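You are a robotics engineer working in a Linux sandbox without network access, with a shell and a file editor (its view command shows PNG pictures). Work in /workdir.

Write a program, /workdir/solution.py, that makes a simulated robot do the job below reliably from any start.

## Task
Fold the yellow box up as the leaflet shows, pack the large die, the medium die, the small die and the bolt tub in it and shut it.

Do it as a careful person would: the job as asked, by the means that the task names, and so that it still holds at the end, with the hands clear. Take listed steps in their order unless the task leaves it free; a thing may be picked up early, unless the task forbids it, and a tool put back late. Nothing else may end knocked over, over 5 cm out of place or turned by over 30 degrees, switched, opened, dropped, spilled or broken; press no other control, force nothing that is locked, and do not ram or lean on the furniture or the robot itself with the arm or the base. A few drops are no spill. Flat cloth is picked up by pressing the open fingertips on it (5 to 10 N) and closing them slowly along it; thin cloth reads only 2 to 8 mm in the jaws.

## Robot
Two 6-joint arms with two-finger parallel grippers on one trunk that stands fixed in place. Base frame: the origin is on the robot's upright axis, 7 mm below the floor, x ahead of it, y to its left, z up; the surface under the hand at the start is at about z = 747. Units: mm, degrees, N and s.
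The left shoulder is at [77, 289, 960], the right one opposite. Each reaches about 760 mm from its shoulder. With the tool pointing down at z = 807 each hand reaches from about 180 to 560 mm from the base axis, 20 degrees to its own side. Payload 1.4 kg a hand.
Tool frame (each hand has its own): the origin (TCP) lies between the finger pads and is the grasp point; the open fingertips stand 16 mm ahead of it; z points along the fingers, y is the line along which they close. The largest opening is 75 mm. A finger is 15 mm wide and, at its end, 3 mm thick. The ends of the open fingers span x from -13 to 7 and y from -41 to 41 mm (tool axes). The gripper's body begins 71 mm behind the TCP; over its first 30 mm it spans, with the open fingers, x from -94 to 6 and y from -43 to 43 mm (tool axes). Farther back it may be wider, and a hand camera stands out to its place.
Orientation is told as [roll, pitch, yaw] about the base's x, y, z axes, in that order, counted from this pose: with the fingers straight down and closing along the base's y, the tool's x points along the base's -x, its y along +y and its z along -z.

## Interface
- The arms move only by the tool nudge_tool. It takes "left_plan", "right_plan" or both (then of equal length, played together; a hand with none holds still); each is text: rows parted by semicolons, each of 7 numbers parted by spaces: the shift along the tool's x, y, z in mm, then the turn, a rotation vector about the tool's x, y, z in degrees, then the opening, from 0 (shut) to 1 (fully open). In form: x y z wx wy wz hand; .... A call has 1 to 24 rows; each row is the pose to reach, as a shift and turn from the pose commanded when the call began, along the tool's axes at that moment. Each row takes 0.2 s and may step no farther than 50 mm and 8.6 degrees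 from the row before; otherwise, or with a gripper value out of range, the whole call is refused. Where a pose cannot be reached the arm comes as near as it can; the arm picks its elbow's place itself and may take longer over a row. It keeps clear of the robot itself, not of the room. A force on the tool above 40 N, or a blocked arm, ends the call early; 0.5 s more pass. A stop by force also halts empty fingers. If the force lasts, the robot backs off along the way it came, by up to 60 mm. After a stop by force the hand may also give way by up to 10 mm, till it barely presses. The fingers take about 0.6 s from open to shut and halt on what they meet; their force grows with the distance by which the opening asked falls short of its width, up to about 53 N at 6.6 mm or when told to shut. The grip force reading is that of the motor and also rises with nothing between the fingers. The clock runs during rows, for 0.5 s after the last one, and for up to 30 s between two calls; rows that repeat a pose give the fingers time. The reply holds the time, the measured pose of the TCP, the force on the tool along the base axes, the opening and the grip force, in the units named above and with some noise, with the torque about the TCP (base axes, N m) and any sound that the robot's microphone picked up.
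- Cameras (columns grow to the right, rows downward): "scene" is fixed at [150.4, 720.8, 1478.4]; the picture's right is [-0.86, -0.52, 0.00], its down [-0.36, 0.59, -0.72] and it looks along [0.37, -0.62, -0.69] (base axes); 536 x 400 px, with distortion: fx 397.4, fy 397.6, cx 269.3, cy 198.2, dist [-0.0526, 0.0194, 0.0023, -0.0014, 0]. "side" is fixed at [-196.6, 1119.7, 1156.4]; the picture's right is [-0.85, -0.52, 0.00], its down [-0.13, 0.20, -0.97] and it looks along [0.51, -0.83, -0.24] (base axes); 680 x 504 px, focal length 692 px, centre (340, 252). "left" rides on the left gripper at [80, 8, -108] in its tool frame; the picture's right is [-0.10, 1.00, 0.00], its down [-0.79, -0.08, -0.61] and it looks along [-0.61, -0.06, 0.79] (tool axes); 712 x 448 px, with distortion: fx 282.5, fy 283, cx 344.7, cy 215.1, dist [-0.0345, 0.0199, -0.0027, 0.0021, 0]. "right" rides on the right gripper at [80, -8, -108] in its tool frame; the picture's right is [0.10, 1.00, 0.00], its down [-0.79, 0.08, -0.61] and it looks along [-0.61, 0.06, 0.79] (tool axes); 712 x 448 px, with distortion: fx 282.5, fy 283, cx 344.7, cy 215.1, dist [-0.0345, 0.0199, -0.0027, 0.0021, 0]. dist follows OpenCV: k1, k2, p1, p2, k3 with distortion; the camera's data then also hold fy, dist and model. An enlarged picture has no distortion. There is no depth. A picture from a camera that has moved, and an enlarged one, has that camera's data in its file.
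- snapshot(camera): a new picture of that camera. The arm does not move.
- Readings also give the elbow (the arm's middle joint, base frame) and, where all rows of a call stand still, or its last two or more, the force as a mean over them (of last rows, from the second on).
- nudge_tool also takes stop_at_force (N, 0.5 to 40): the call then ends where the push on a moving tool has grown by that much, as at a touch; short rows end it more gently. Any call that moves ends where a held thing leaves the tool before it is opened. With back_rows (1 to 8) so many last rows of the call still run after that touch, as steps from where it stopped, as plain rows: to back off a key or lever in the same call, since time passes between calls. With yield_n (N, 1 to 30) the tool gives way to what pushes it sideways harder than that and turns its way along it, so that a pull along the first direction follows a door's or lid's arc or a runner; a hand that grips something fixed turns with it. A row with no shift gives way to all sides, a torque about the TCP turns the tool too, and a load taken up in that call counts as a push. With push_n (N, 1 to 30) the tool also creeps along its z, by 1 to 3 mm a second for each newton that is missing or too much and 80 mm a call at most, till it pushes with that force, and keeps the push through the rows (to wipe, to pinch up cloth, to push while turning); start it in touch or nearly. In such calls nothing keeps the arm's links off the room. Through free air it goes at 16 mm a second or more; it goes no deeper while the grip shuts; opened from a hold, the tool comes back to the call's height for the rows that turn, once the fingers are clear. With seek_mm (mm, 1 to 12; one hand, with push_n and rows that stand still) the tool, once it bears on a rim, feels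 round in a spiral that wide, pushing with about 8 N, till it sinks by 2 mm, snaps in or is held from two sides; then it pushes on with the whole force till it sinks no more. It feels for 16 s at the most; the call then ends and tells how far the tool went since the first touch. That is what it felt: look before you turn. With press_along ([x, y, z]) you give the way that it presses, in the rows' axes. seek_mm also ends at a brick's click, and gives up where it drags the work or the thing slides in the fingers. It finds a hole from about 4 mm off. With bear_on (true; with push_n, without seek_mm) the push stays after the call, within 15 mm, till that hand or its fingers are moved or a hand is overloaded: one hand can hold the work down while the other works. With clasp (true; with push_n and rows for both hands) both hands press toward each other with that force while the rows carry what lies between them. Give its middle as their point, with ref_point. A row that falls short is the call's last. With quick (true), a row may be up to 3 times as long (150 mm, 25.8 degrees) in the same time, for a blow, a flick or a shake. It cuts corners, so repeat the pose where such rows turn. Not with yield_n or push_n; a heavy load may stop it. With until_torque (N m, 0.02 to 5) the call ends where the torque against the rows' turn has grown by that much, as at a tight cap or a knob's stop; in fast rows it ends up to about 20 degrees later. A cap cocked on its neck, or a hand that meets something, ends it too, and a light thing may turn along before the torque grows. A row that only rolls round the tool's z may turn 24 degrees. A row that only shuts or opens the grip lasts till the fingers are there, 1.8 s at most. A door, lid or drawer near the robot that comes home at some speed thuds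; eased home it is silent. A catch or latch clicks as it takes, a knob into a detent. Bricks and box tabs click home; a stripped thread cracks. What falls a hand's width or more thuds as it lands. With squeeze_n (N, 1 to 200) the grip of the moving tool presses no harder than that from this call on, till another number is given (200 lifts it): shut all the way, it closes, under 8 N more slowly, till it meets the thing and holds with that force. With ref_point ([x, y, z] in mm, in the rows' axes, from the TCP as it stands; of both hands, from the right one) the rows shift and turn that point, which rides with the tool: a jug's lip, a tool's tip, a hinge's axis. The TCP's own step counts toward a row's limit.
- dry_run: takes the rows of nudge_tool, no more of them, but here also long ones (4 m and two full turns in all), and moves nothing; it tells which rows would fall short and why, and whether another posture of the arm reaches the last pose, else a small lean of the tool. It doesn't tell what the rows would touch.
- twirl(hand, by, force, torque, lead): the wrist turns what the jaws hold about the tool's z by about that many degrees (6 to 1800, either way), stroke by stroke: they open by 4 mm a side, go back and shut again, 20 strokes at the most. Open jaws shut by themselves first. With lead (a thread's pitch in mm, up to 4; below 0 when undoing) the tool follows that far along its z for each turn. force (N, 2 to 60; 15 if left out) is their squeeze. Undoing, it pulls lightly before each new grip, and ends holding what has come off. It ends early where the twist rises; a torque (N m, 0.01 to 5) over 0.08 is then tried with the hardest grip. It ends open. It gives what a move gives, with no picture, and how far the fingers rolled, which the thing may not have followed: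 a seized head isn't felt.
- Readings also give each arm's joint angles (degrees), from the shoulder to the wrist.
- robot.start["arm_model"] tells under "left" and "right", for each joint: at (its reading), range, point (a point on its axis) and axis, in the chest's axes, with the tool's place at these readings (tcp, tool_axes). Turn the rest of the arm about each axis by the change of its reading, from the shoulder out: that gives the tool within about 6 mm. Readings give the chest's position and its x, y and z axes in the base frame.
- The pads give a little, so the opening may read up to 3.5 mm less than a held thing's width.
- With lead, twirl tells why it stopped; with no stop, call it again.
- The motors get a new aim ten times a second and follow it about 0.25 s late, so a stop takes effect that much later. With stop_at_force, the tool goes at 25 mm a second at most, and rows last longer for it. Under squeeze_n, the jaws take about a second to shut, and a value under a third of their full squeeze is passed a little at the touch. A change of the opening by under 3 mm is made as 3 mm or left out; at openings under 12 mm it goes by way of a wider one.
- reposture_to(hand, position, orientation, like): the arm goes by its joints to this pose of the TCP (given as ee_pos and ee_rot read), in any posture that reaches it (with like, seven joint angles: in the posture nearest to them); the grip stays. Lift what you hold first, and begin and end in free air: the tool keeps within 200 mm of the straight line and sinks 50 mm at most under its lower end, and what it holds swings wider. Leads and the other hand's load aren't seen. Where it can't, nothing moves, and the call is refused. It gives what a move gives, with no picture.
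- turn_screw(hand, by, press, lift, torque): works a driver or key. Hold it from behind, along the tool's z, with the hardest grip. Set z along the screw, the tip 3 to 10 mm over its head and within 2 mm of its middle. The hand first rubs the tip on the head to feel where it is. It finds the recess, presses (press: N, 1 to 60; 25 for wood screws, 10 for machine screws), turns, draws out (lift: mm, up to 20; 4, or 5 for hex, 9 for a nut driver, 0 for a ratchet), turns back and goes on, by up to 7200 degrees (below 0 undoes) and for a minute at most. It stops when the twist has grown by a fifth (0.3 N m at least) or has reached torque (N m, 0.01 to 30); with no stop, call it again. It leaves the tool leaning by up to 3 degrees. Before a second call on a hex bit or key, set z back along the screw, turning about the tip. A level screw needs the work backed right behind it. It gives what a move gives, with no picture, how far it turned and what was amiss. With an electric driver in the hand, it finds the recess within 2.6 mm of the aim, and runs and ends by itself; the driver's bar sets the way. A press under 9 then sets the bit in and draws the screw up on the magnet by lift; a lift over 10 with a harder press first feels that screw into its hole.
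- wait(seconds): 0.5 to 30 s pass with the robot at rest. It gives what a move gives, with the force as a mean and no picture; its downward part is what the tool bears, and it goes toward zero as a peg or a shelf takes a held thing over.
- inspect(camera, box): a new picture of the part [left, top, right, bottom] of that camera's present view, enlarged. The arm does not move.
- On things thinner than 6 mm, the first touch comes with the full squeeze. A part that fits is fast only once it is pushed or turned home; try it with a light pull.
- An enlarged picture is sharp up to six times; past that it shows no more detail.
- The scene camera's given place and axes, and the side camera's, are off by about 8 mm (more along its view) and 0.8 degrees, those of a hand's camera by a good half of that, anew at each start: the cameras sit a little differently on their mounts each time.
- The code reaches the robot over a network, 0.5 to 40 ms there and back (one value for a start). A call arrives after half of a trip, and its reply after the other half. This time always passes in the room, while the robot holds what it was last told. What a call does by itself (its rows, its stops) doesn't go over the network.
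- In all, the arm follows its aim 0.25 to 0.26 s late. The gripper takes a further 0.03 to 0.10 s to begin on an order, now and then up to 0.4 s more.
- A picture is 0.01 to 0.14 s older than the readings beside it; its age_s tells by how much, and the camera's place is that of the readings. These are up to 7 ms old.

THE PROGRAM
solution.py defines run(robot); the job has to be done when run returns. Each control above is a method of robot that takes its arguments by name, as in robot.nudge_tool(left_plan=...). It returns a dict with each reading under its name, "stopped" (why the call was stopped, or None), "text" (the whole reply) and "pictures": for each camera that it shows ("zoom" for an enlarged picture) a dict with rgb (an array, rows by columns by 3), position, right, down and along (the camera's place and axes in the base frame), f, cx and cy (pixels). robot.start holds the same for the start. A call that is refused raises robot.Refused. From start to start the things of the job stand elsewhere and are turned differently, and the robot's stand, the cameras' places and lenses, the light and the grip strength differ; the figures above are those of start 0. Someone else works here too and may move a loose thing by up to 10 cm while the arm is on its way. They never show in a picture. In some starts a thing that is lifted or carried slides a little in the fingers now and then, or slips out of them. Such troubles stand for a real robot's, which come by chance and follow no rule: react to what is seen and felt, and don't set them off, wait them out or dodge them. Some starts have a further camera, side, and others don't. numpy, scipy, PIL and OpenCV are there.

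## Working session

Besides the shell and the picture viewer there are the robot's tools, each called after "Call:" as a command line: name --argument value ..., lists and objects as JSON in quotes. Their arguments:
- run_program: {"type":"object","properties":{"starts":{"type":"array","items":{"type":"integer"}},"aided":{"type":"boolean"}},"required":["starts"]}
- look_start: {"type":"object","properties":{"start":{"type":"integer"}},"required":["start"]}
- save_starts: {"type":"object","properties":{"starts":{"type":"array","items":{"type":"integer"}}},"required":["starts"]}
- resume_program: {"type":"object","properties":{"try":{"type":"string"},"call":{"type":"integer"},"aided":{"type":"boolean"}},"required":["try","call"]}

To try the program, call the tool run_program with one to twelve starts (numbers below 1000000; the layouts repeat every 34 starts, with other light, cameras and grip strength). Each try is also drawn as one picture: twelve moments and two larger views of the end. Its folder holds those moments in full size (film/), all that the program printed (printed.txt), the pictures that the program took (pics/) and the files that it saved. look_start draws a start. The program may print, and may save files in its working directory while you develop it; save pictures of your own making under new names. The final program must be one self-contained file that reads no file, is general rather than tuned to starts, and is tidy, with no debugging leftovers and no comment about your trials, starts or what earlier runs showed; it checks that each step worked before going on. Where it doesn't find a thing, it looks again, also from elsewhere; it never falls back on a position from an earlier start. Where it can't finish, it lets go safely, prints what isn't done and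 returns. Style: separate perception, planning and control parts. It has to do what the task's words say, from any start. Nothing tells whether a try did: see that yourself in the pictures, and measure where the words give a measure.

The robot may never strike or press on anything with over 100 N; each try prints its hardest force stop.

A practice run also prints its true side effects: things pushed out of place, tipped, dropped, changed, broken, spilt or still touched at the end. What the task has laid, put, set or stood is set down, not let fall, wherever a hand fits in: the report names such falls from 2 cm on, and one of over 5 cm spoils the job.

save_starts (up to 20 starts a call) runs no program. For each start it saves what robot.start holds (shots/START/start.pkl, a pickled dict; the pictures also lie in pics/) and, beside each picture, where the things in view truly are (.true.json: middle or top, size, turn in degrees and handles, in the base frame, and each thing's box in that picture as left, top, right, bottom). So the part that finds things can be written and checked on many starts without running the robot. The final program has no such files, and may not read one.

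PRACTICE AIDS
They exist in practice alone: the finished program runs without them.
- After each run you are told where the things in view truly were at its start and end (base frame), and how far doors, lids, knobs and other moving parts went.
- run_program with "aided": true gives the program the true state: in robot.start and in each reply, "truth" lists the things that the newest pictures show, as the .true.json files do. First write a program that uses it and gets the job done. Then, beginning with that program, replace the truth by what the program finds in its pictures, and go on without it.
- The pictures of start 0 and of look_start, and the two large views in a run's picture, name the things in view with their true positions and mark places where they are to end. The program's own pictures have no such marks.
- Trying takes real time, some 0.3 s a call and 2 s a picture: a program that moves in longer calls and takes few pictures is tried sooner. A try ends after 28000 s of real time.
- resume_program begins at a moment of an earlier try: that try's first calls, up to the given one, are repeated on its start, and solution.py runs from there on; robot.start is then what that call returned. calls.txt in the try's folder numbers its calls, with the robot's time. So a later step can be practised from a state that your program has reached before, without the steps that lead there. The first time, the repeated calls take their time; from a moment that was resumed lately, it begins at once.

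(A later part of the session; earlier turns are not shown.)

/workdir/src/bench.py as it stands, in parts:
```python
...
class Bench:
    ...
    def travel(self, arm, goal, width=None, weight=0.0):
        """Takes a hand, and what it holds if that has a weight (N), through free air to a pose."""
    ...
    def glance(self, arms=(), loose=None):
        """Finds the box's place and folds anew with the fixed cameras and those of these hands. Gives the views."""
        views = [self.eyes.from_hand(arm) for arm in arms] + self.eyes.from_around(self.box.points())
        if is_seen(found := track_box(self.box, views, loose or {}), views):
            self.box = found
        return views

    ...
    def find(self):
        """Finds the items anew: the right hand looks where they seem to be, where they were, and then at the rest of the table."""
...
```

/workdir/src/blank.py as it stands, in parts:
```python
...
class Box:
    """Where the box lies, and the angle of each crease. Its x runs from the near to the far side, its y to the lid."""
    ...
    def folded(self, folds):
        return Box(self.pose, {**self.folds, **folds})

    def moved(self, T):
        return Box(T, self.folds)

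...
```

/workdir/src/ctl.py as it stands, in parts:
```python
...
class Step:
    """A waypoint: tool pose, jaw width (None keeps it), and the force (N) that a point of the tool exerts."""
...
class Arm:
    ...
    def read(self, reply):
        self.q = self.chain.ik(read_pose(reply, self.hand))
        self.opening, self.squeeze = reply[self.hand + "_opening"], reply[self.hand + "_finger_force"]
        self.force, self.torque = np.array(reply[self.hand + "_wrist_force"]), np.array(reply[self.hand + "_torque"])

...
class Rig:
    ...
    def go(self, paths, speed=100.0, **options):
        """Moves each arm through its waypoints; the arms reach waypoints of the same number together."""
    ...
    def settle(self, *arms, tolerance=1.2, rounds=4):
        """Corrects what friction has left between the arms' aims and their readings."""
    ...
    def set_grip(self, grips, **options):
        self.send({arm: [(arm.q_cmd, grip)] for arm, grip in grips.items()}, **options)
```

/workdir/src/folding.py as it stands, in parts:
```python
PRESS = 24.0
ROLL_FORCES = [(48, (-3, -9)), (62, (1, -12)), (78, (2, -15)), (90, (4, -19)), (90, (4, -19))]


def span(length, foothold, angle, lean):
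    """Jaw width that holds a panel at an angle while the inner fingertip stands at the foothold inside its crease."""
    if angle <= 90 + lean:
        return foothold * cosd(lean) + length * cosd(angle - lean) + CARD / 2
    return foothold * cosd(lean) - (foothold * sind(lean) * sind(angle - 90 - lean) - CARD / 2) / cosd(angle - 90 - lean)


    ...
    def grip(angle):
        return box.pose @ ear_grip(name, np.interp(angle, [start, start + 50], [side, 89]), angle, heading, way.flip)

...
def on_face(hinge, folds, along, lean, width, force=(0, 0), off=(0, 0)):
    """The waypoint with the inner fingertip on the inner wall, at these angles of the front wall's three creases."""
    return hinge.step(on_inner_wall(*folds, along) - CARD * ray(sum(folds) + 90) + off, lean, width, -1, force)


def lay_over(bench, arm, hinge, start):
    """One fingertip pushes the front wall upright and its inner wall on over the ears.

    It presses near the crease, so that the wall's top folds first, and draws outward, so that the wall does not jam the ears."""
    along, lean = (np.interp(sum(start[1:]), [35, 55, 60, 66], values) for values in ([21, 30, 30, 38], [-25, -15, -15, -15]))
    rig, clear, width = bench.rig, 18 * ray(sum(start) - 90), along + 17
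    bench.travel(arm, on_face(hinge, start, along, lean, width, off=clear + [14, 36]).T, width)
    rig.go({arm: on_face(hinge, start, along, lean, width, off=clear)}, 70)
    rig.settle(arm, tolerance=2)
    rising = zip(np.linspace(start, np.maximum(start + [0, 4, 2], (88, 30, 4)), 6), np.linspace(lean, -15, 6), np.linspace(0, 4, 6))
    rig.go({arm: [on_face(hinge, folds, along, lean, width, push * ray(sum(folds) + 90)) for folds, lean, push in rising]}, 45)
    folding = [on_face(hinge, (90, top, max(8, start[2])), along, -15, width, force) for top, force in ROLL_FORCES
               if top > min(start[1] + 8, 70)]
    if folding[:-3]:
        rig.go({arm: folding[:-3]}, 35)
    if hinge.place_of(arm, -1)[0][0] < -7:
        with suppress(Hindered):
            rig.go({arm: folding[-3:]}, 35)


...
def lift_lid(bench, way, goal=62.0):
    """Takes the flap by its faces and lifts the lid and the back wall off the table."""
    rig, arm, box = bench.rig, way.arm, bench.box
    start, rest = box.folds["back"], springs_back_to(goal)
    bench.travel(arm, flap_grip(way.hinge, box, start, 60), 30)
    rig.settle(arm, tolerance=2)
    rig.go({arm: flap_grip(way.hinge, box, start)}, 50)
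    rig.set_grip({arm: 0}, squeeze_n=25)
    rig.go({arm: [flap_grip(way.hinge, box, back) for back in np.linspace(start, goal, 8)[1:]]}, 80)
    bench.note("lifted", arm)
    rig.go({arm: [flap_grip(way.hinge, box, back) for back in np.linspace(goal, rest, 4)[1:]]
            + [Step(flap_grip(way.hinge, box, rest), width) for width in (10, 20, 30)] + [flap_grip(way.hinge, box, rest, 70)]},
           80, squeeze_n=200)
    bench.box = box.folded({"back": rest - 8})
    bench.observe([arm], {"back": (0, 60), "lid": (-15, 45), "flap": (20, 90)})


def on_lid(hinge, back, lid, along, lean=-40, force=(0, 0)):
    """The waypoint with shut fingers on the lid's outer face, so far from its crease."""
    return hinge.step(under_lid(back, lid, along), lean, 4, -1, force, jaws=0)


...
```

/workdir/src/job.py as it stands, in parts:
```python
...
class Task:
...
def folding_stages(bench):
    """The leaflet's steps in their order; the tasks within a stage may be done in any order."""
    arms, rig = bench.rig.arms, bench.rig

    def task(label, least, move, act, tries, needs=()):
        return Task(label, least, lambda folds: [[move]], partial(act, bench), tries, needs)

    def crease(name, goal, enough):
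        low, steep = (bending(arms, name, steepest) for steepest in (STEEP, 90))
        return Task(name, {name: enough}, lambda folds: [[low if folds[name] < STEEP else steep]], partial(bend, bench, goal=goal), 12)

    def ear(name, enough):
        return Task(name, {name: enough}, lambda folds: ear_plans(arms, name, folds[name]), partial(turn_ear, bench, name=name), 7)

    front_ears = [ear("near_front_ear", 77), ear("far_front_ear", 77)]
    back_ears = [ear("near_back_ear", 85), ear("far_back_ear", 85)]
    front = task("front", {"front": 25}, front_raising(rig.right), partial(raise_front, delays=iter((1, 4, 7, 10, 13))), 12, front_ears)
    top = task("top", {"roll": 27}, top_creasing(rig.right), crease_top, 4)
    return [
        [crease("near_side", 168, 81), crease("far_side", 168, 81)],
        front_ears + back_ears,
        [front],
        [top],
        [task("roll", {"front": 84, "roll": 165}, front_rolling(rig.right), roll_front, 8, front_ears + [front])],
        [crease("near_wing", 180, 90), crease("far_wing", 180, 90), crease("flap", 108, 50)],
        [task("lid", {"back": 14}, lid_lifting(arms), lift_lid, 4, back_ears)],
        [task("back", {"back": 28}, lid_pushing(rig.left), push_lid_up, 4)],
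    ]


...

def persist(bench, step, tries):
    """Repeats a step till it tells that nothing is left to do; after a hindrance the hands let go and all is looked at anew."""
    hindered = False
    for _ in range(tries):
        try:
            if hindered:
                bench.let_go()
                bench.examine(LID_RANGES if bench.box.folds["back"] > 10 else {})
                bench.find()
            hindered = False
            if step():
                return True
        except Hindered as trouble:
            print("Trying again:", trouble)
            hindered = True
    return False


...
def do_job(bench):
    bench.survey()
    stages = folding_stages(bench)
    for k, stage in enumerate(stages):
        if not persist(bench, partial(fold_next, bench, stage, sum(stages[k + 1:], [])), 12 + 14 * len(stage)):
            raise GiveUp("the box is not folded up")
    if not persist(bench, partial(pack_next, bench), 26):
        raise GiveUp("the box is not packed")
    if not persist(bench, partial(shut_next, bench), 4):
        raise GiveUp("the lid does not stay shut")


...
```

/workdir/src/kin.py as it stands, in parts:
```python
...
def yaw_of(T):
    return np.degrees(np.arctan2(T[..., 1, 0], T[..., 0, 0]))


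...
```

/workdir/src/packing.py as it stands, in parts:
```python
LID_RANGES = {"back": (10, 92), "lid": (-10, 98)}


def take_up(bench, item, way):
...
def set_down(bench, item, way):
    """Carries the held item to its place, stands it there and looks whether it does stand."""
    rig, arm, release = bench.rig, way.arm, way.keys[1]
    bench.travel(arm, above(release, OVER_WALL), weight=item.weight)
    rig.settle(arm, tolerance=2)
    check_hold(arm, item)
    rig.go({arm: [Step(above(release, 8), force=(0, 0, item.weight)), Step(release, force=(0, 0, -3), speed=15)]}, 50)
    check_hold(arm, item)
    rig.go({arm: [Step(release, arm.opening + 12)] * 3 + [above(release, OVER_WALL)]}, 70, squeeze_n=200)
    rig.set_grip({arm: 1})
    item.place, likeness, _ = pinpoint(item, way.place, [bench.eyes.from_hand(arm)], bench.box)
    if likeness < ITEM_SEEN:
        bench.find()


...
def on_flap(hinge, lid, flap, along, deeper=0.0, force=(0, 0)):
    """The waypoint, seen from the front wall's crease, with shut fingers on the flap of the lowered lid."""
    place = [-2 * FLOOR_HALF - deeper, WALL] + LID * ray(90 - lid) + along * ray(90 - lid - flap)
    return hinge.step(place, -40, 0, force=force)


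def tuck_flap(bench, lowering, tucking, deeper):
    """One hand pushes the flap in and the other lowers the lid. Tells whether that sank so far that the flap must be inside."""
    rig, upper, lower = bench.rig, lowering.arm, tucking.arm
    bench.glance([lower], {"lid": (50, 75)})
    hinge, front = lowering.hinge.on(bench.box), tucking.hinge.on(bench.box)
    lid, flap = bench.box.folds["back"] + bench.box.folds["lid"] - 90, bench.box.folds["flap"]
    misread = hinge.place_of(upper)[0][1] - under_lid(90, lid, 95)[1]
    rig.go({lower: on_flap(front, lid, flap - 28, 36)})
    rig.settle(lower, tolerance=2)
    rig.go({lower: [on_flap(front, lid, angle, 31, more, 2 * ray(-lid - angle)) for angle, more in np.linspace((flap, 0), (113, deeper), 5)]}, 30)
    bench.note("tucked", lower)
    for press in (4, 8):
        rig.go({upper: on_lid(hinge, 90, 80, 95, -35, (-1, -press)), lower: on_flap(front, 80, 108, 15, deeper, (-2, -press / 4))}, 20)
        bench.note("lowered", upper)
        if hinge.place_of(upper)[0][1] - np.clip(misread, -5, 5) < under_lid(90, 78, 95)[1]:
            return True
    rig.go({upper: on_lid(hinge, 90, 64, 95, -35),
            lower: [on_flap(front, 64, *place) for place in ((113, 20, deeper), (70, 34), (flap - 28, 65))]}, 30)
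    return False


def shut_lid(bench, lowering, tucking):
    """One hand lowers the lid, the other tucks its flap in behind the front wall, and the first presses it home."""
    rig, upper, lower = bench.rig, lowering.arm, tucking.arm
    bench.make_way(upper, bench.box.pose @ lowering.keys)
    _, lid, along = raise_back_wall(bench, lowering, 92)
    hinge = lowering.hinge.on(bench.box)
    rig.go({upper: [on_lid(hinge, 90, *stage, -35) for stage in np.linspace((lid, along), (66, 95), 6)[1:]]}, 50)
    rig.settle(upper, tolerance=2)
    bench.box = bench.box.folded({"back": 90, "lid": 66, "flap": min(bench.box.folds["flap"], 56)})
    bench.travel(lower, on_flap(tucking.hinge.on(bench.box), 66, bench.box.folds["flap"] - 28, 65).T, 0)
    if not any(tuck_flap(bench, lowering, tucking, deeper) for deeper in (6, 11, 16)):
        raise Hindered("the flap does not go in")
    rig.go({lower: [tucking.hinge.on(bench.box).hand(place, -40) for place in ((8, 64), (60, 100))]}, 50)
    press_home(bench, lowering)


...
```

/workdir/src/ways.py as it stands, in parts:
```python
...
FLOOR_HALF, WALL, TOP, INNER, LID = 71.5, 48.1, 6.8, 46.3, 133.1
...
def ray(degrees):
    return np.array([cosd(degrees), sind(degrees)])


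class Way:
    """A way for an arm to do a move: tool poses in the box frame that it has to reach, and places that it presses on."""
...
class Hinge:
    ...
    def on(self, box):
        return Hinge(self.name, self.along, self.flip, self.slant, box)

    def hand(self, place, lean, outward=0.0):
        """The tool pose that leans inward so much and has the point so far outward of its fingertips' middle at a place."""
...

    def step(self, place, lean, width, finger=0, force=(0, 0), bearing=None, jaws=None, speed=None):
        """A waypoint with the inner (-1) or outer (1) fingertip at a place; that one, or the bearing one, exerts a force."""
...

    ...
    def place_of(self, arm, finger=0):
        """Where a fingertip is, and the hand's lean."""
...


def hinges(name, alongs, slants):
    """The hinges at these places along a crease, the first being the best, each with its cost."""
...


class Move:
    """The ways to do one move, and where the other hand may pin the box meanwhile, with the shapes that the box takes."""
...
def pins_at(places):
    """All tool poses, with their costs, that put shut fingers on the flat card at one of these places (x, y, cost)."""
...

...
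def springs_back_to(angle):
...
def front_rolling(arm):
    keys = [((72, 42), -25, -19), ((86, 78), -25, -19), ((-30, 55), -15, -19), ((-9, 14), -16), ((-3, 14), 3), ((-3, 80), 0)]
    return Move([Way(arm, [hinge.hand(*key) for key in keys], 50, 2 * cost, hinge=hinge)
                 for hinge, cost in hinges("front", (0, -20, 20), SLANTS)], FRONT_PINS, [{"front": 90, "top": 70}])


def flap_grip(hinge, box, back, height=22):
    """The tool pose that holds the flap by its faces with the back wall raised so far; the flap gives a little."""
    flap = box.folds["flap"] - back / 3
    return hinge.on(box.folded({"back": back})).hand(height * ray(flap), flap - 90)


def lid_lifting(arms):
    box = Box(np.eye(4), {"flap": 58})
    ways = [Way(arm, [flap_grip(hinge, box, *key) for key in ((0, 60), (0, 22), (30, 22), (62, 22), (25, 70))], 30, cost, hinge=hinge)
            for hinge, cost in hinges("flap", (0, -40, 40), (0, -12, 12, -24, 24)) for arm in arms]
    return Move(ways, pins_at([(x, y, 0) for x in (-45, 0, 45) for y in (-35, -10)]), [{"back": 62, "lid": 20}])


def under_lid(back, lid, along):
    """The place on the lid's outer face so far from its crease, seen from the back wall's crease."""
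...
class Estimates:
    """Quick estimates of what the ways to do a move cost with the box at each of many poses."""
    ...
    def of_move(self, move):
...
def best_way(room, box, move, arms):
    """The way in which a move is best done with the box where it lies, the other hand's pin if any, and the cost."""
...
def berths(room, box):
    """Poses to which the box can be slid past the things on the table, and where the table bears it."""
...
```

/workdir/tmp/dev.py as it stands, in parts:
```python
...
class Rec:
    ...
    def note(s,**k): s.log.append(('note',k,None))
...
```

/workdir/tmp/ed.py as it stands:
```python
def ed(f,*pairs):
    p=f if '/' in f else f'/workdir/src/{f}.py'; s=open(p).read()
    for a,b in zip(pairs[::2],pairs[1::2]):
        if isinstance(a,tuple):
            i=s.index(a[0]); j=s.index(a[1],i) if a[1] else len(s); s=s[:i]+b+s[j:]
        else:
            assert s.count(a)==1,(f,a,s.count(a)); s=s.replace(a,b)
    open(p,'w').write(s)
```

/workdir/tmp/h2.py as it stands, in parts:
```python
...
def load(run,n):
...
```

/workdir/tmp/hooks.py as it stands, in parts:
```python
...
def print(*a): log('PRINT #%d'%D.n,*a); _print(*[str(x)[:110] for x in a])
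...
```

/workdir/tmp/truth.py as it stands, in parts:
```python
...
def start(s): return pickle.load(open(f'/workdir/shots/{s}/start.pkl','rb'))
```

```bash
cd /workdir && cat > tmp/e.py <<'EOF'
exec(open('tmp/ed.py').read())
ed('ways',('def flap_grip(','    return Move(ways, pins_at([(x, y, 0) for x in (-45, 0, 45) for y in (-35, -10)])'),'''def flap_grip(hinge, lean, box, back, height=22):
    """The tool pose that holds the flap by its faces, at first with this lean, with the back wall raised so far."""
    flap, jaws = (np.interp(back, (0, 30, 62), (first, 48, 37)) for first in (box.folds["flap"], 90 + lean))
    return hinge.on(box.folded({"back": back})).hand(height * ray(flap), jaws - 90)


def lid_lifting(arms):
    box, keys = Box(np.eye(4), {"flap": 52}), ((0, 60), (0, 22), (30, 22), (62, 22), (25, 70))
    ways = [Way(arm, [flap_grip(hinge, lean, box, *key) for key in keys], 30, cost + (32 + lean) / 9, hinge=hinge, lean=lean)
            for (hinge, cost), arm, lean in product(hinges("flap", (0, -40, 40), (0, -12, 12, -24, 24)), arms, (-32, -14))]
''')
ed('folding',('    start, rest = box.folds["back"], springs_back_to(goal)','    bench.box = box.folded({"back": rest - 8})'),'''    start, rest, grip = box.folds["back"], springs_back_to(goal), partial(flap_grip, way.hinge, way.lean, box)
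    bench.travel(arm, grip(start, 60), 30)
    rig.settle(arm, tolerance=2)
    rig.go({arm: grip(start)}, 50)
    rig.set_grip({arm: 0}, squeeze_n=25)
    rig.go({arm: [grip(back) for back in np.linspace(start, goal, 8)[1:]]}, 80)
    bench.note("lifted", arm)
    rig.go({arm: [grip(back) for back in np.linspace(goal, rest, 4)[1:]]
            + [Step(grip(rest), width) for width in (10, 20, 30)] + [grip(rest, 70)]}, 80, squeeze_n=200)
''',
('ROLL_FORCES =','\n\n\ndef span'),'ROLL_STAGES = [(48, -15, (-3, -9)), (62, -13, (1, -12)), (78, -5, (2, -15)), (90, -1, (4, -19)), (90, -1, (4, -19))]',
'''    folding = [on_face(hinge, (90, top, max(8, start[2])), along, -15, width, force) for top, force in ROLL_FORCES
''','''    folding = [on_face(hinge, (90, top, np.clip(start[2], 8, 98 - top)), along, lean, width, force) for top, lean, force in ROLL_STAGES
''','''so that the wall does not jam the ears."""''','''so that the wall does not jam the ears.
    The hand comes upright meanwhile, so that neither fingertip strikes the table when the wall gives."""''')
ed('job','crease("flap", 108, 50)','crease("flap", 114, 52)','lift_lid, 4,','lift_lid, 6,','push_lid_up, 4','push_lid_up, 6','roll_front, 8','roll_front, 10',
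'''def persist(bench, step, tries):''','''def persist(bench, step, tries, items_shown=True):''','''                bench.find()
            hindered = False''','''            if hindered and items_shown:
                bench.find()
            hindered = False''','partial(shut_next, bench), 4)','partial(shut_next, bench), 6, items_shown=False)')
ed('packing','''    return hinge.step(place, -40, 0, force=force)''','''    return hinge.step(np.maximum(place, (-np.inf, WALL + 8)), -40, 0, force=force)''',
('    bench.glance([lower], {"lid": (50, 75)})','    return False\n'),'''    bench.glance([lower], {"lid": (50, 77)})
    hinge, front = lowering.hinge.on(bench.box), tucking.hinge.on(bench.box)
    lid, flap = bench.box.folds["back"] + bench.box.folds["lid"] - 90, min(bench.box.folds["flap"], 60)
    if lid > 70:
        rig.go({upper: on_lid(hinge, 90, lid, LID_HOLD, -35, (-1, -2))}, 30)
    misread = hinge.place_of(upper)[0][1] - under_lid(90, lid, LID_HOLD)[1]
    rig.go({lower: on_flap(front, lid, flap - 28, 36)})
    rig.settle(lower, tolerance=2)
    rig.go({lower: [on_flap(front, lid, angle, along, more, 2 * ray(-lid - angle))
                    for angle, along, more in np.linspace((flap, 32, 0), (113, 35, deeper), 5)]}, 30)
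    bench.note("tucked", lower)
    for press in (5, 9):
        rig.go({upper: on_lid(hinge, 90, 80, LID_HOLD, -35, (-1, -press)), lower: on_flap(front, 80, 108, 15, deeper, (-2, -press / 4))}, 20)
        bench.note("lowered", upper)
        if hinge.place_of(upper)[0][1] - np.clip(misread, -5, 4) < under_lid(90, 78, LID_HOLD)[1]:
            return True
    rig.go({upper: on_lid(hinge, 90, 64, LID_HOLD, -35),
            lower: [on_flap(front, 64, *place) for place in ((113, 20, deeper), (70, 34), (flap - 28, 65))]}, 30)
''','(66, 95), 6)','(66, LID_HOLD), 6)','min(bench.box.folds["flap"], 56)','min(bench.box.folds["flap"], 60)','LID_RANGES = {"back": (10, 92), "lid": (-10, 98)}\n','LID_RANGES = {"back": (10, 92), "lid": (-10, 98)}\nLID_HOLD = 82.0\n')
ed('ways','((-9, 14), -16), ((-3, 14), 3)','((-9, 14), -16), ((-8, 14), 2)')
EOF
python tmp/e.py; cat > tmp/w.py <<'EOF'
exec(open('/workdir/tmp/h2.py').read())
b,d=load('147_start113',713); arms=b.rig.arms
mv=lid_lifting(arms); P=berths(b.room,b.box); E=Estimates(b.room,P).of_move(mv); o=np.argsort(E.min(0)); print(len(P))
for k in o[:160:20]:
    w,p,c=best_way(b.room,b.box.moved(P[k]),mv,arms)
    if w: print(P[k][:2,3],'%.0f'%yaw_of(P[k]),'%.1f'%E[:,k].min(),w.arm.hand,w.hinge.flip,w.hinge.slant,w.lean,'%.1f %.1f'%(c,p.cost))
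for s in (113,101,100): print(sorted(pickle.load(open(f'runs/147_start{s}/dev.pkl','rb'))['states'])[-32 if s==100 else -12:])
EOF
python tmp/w.py; grep "^#.* flap" -A1 runs/147_start113/dev.txt runs/147_start101/dev.txt | cut -c1-120
```

```text
305
[325.  40.] 20 1.5 left 1 12 -14 3.7 0.1
[385.  20.] 30 2.1 left 1 0 -14 4.9 0.1
[310. -20.] 20 2.5 left 1 0 -14 3.2 0.0
[370. -20.] 30 2.6 left 1 0 -14 3.3 0.0
[415.   0.] 40 3.2 left 1 0 -14 3.9 0.0
[385.   0.] 40 6.6 left 1 12 -14 6.6 0.0
[430.   0.] 50 15.5 left 1 12 -14 15.7 0.0
[370.  20.] 40 59.7 left 1 12 -14 68.2 0.0
[628, 660, 673, 685, 693, 713, 762, 787, 835, 885, 909, 962]
[580, 590, 601, 609, 622, 642, 662, 684, 703, 720, 736, 743]
[248, 264, 282, 299, 323, 332, 350, 366, 382, 399, 433, 452, 463, 480, 489, 501, 512, 523, 535, 549, 560, 567, 583, 598, 615, 635, 653, 669, 698, 716, 736, 744]
runs/147_start113/dev.txt:#550 t=1083/1085 flap l (-40, 1, 10) 
runs/147_start113/dev.txt-  see#567 (337,-65,0) flap=25 agree 0.89/685
runs/147_start113/dev.txt:#567 t=1119/1115 flap l (-40, 1, 10) 
runs/147_start113/dev.txt-  see#577 (337,-65,0) flap=49 agree 0.89/665
runs/147_start113/dev.txt:#577 t=1137/1132 flap l (-40, 1, 10) 
runs/147_start113/dev.txt-  see#588 (337,-65,0) flap=59 agree 0.91/668
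--
runs/147_start101/dev.txt:#486 t=1107/1073 flap l (0, 1, 0) 
runs/147_start101/dev.txt-  see#501 (402,116,-12) flap=26 agree 0.92/307
runs/147_start101/dev.txt:#501 t=1144/1105 flap l (0, 1, 0) 
runs/147_start101/dev.txt-   [506]  stopped in row 20 (left hand): the held thing left the tool; the comma
```

```bash
cd /workdir; python tmp/mk.py NOTES=1
```

```text
2696 lines
```

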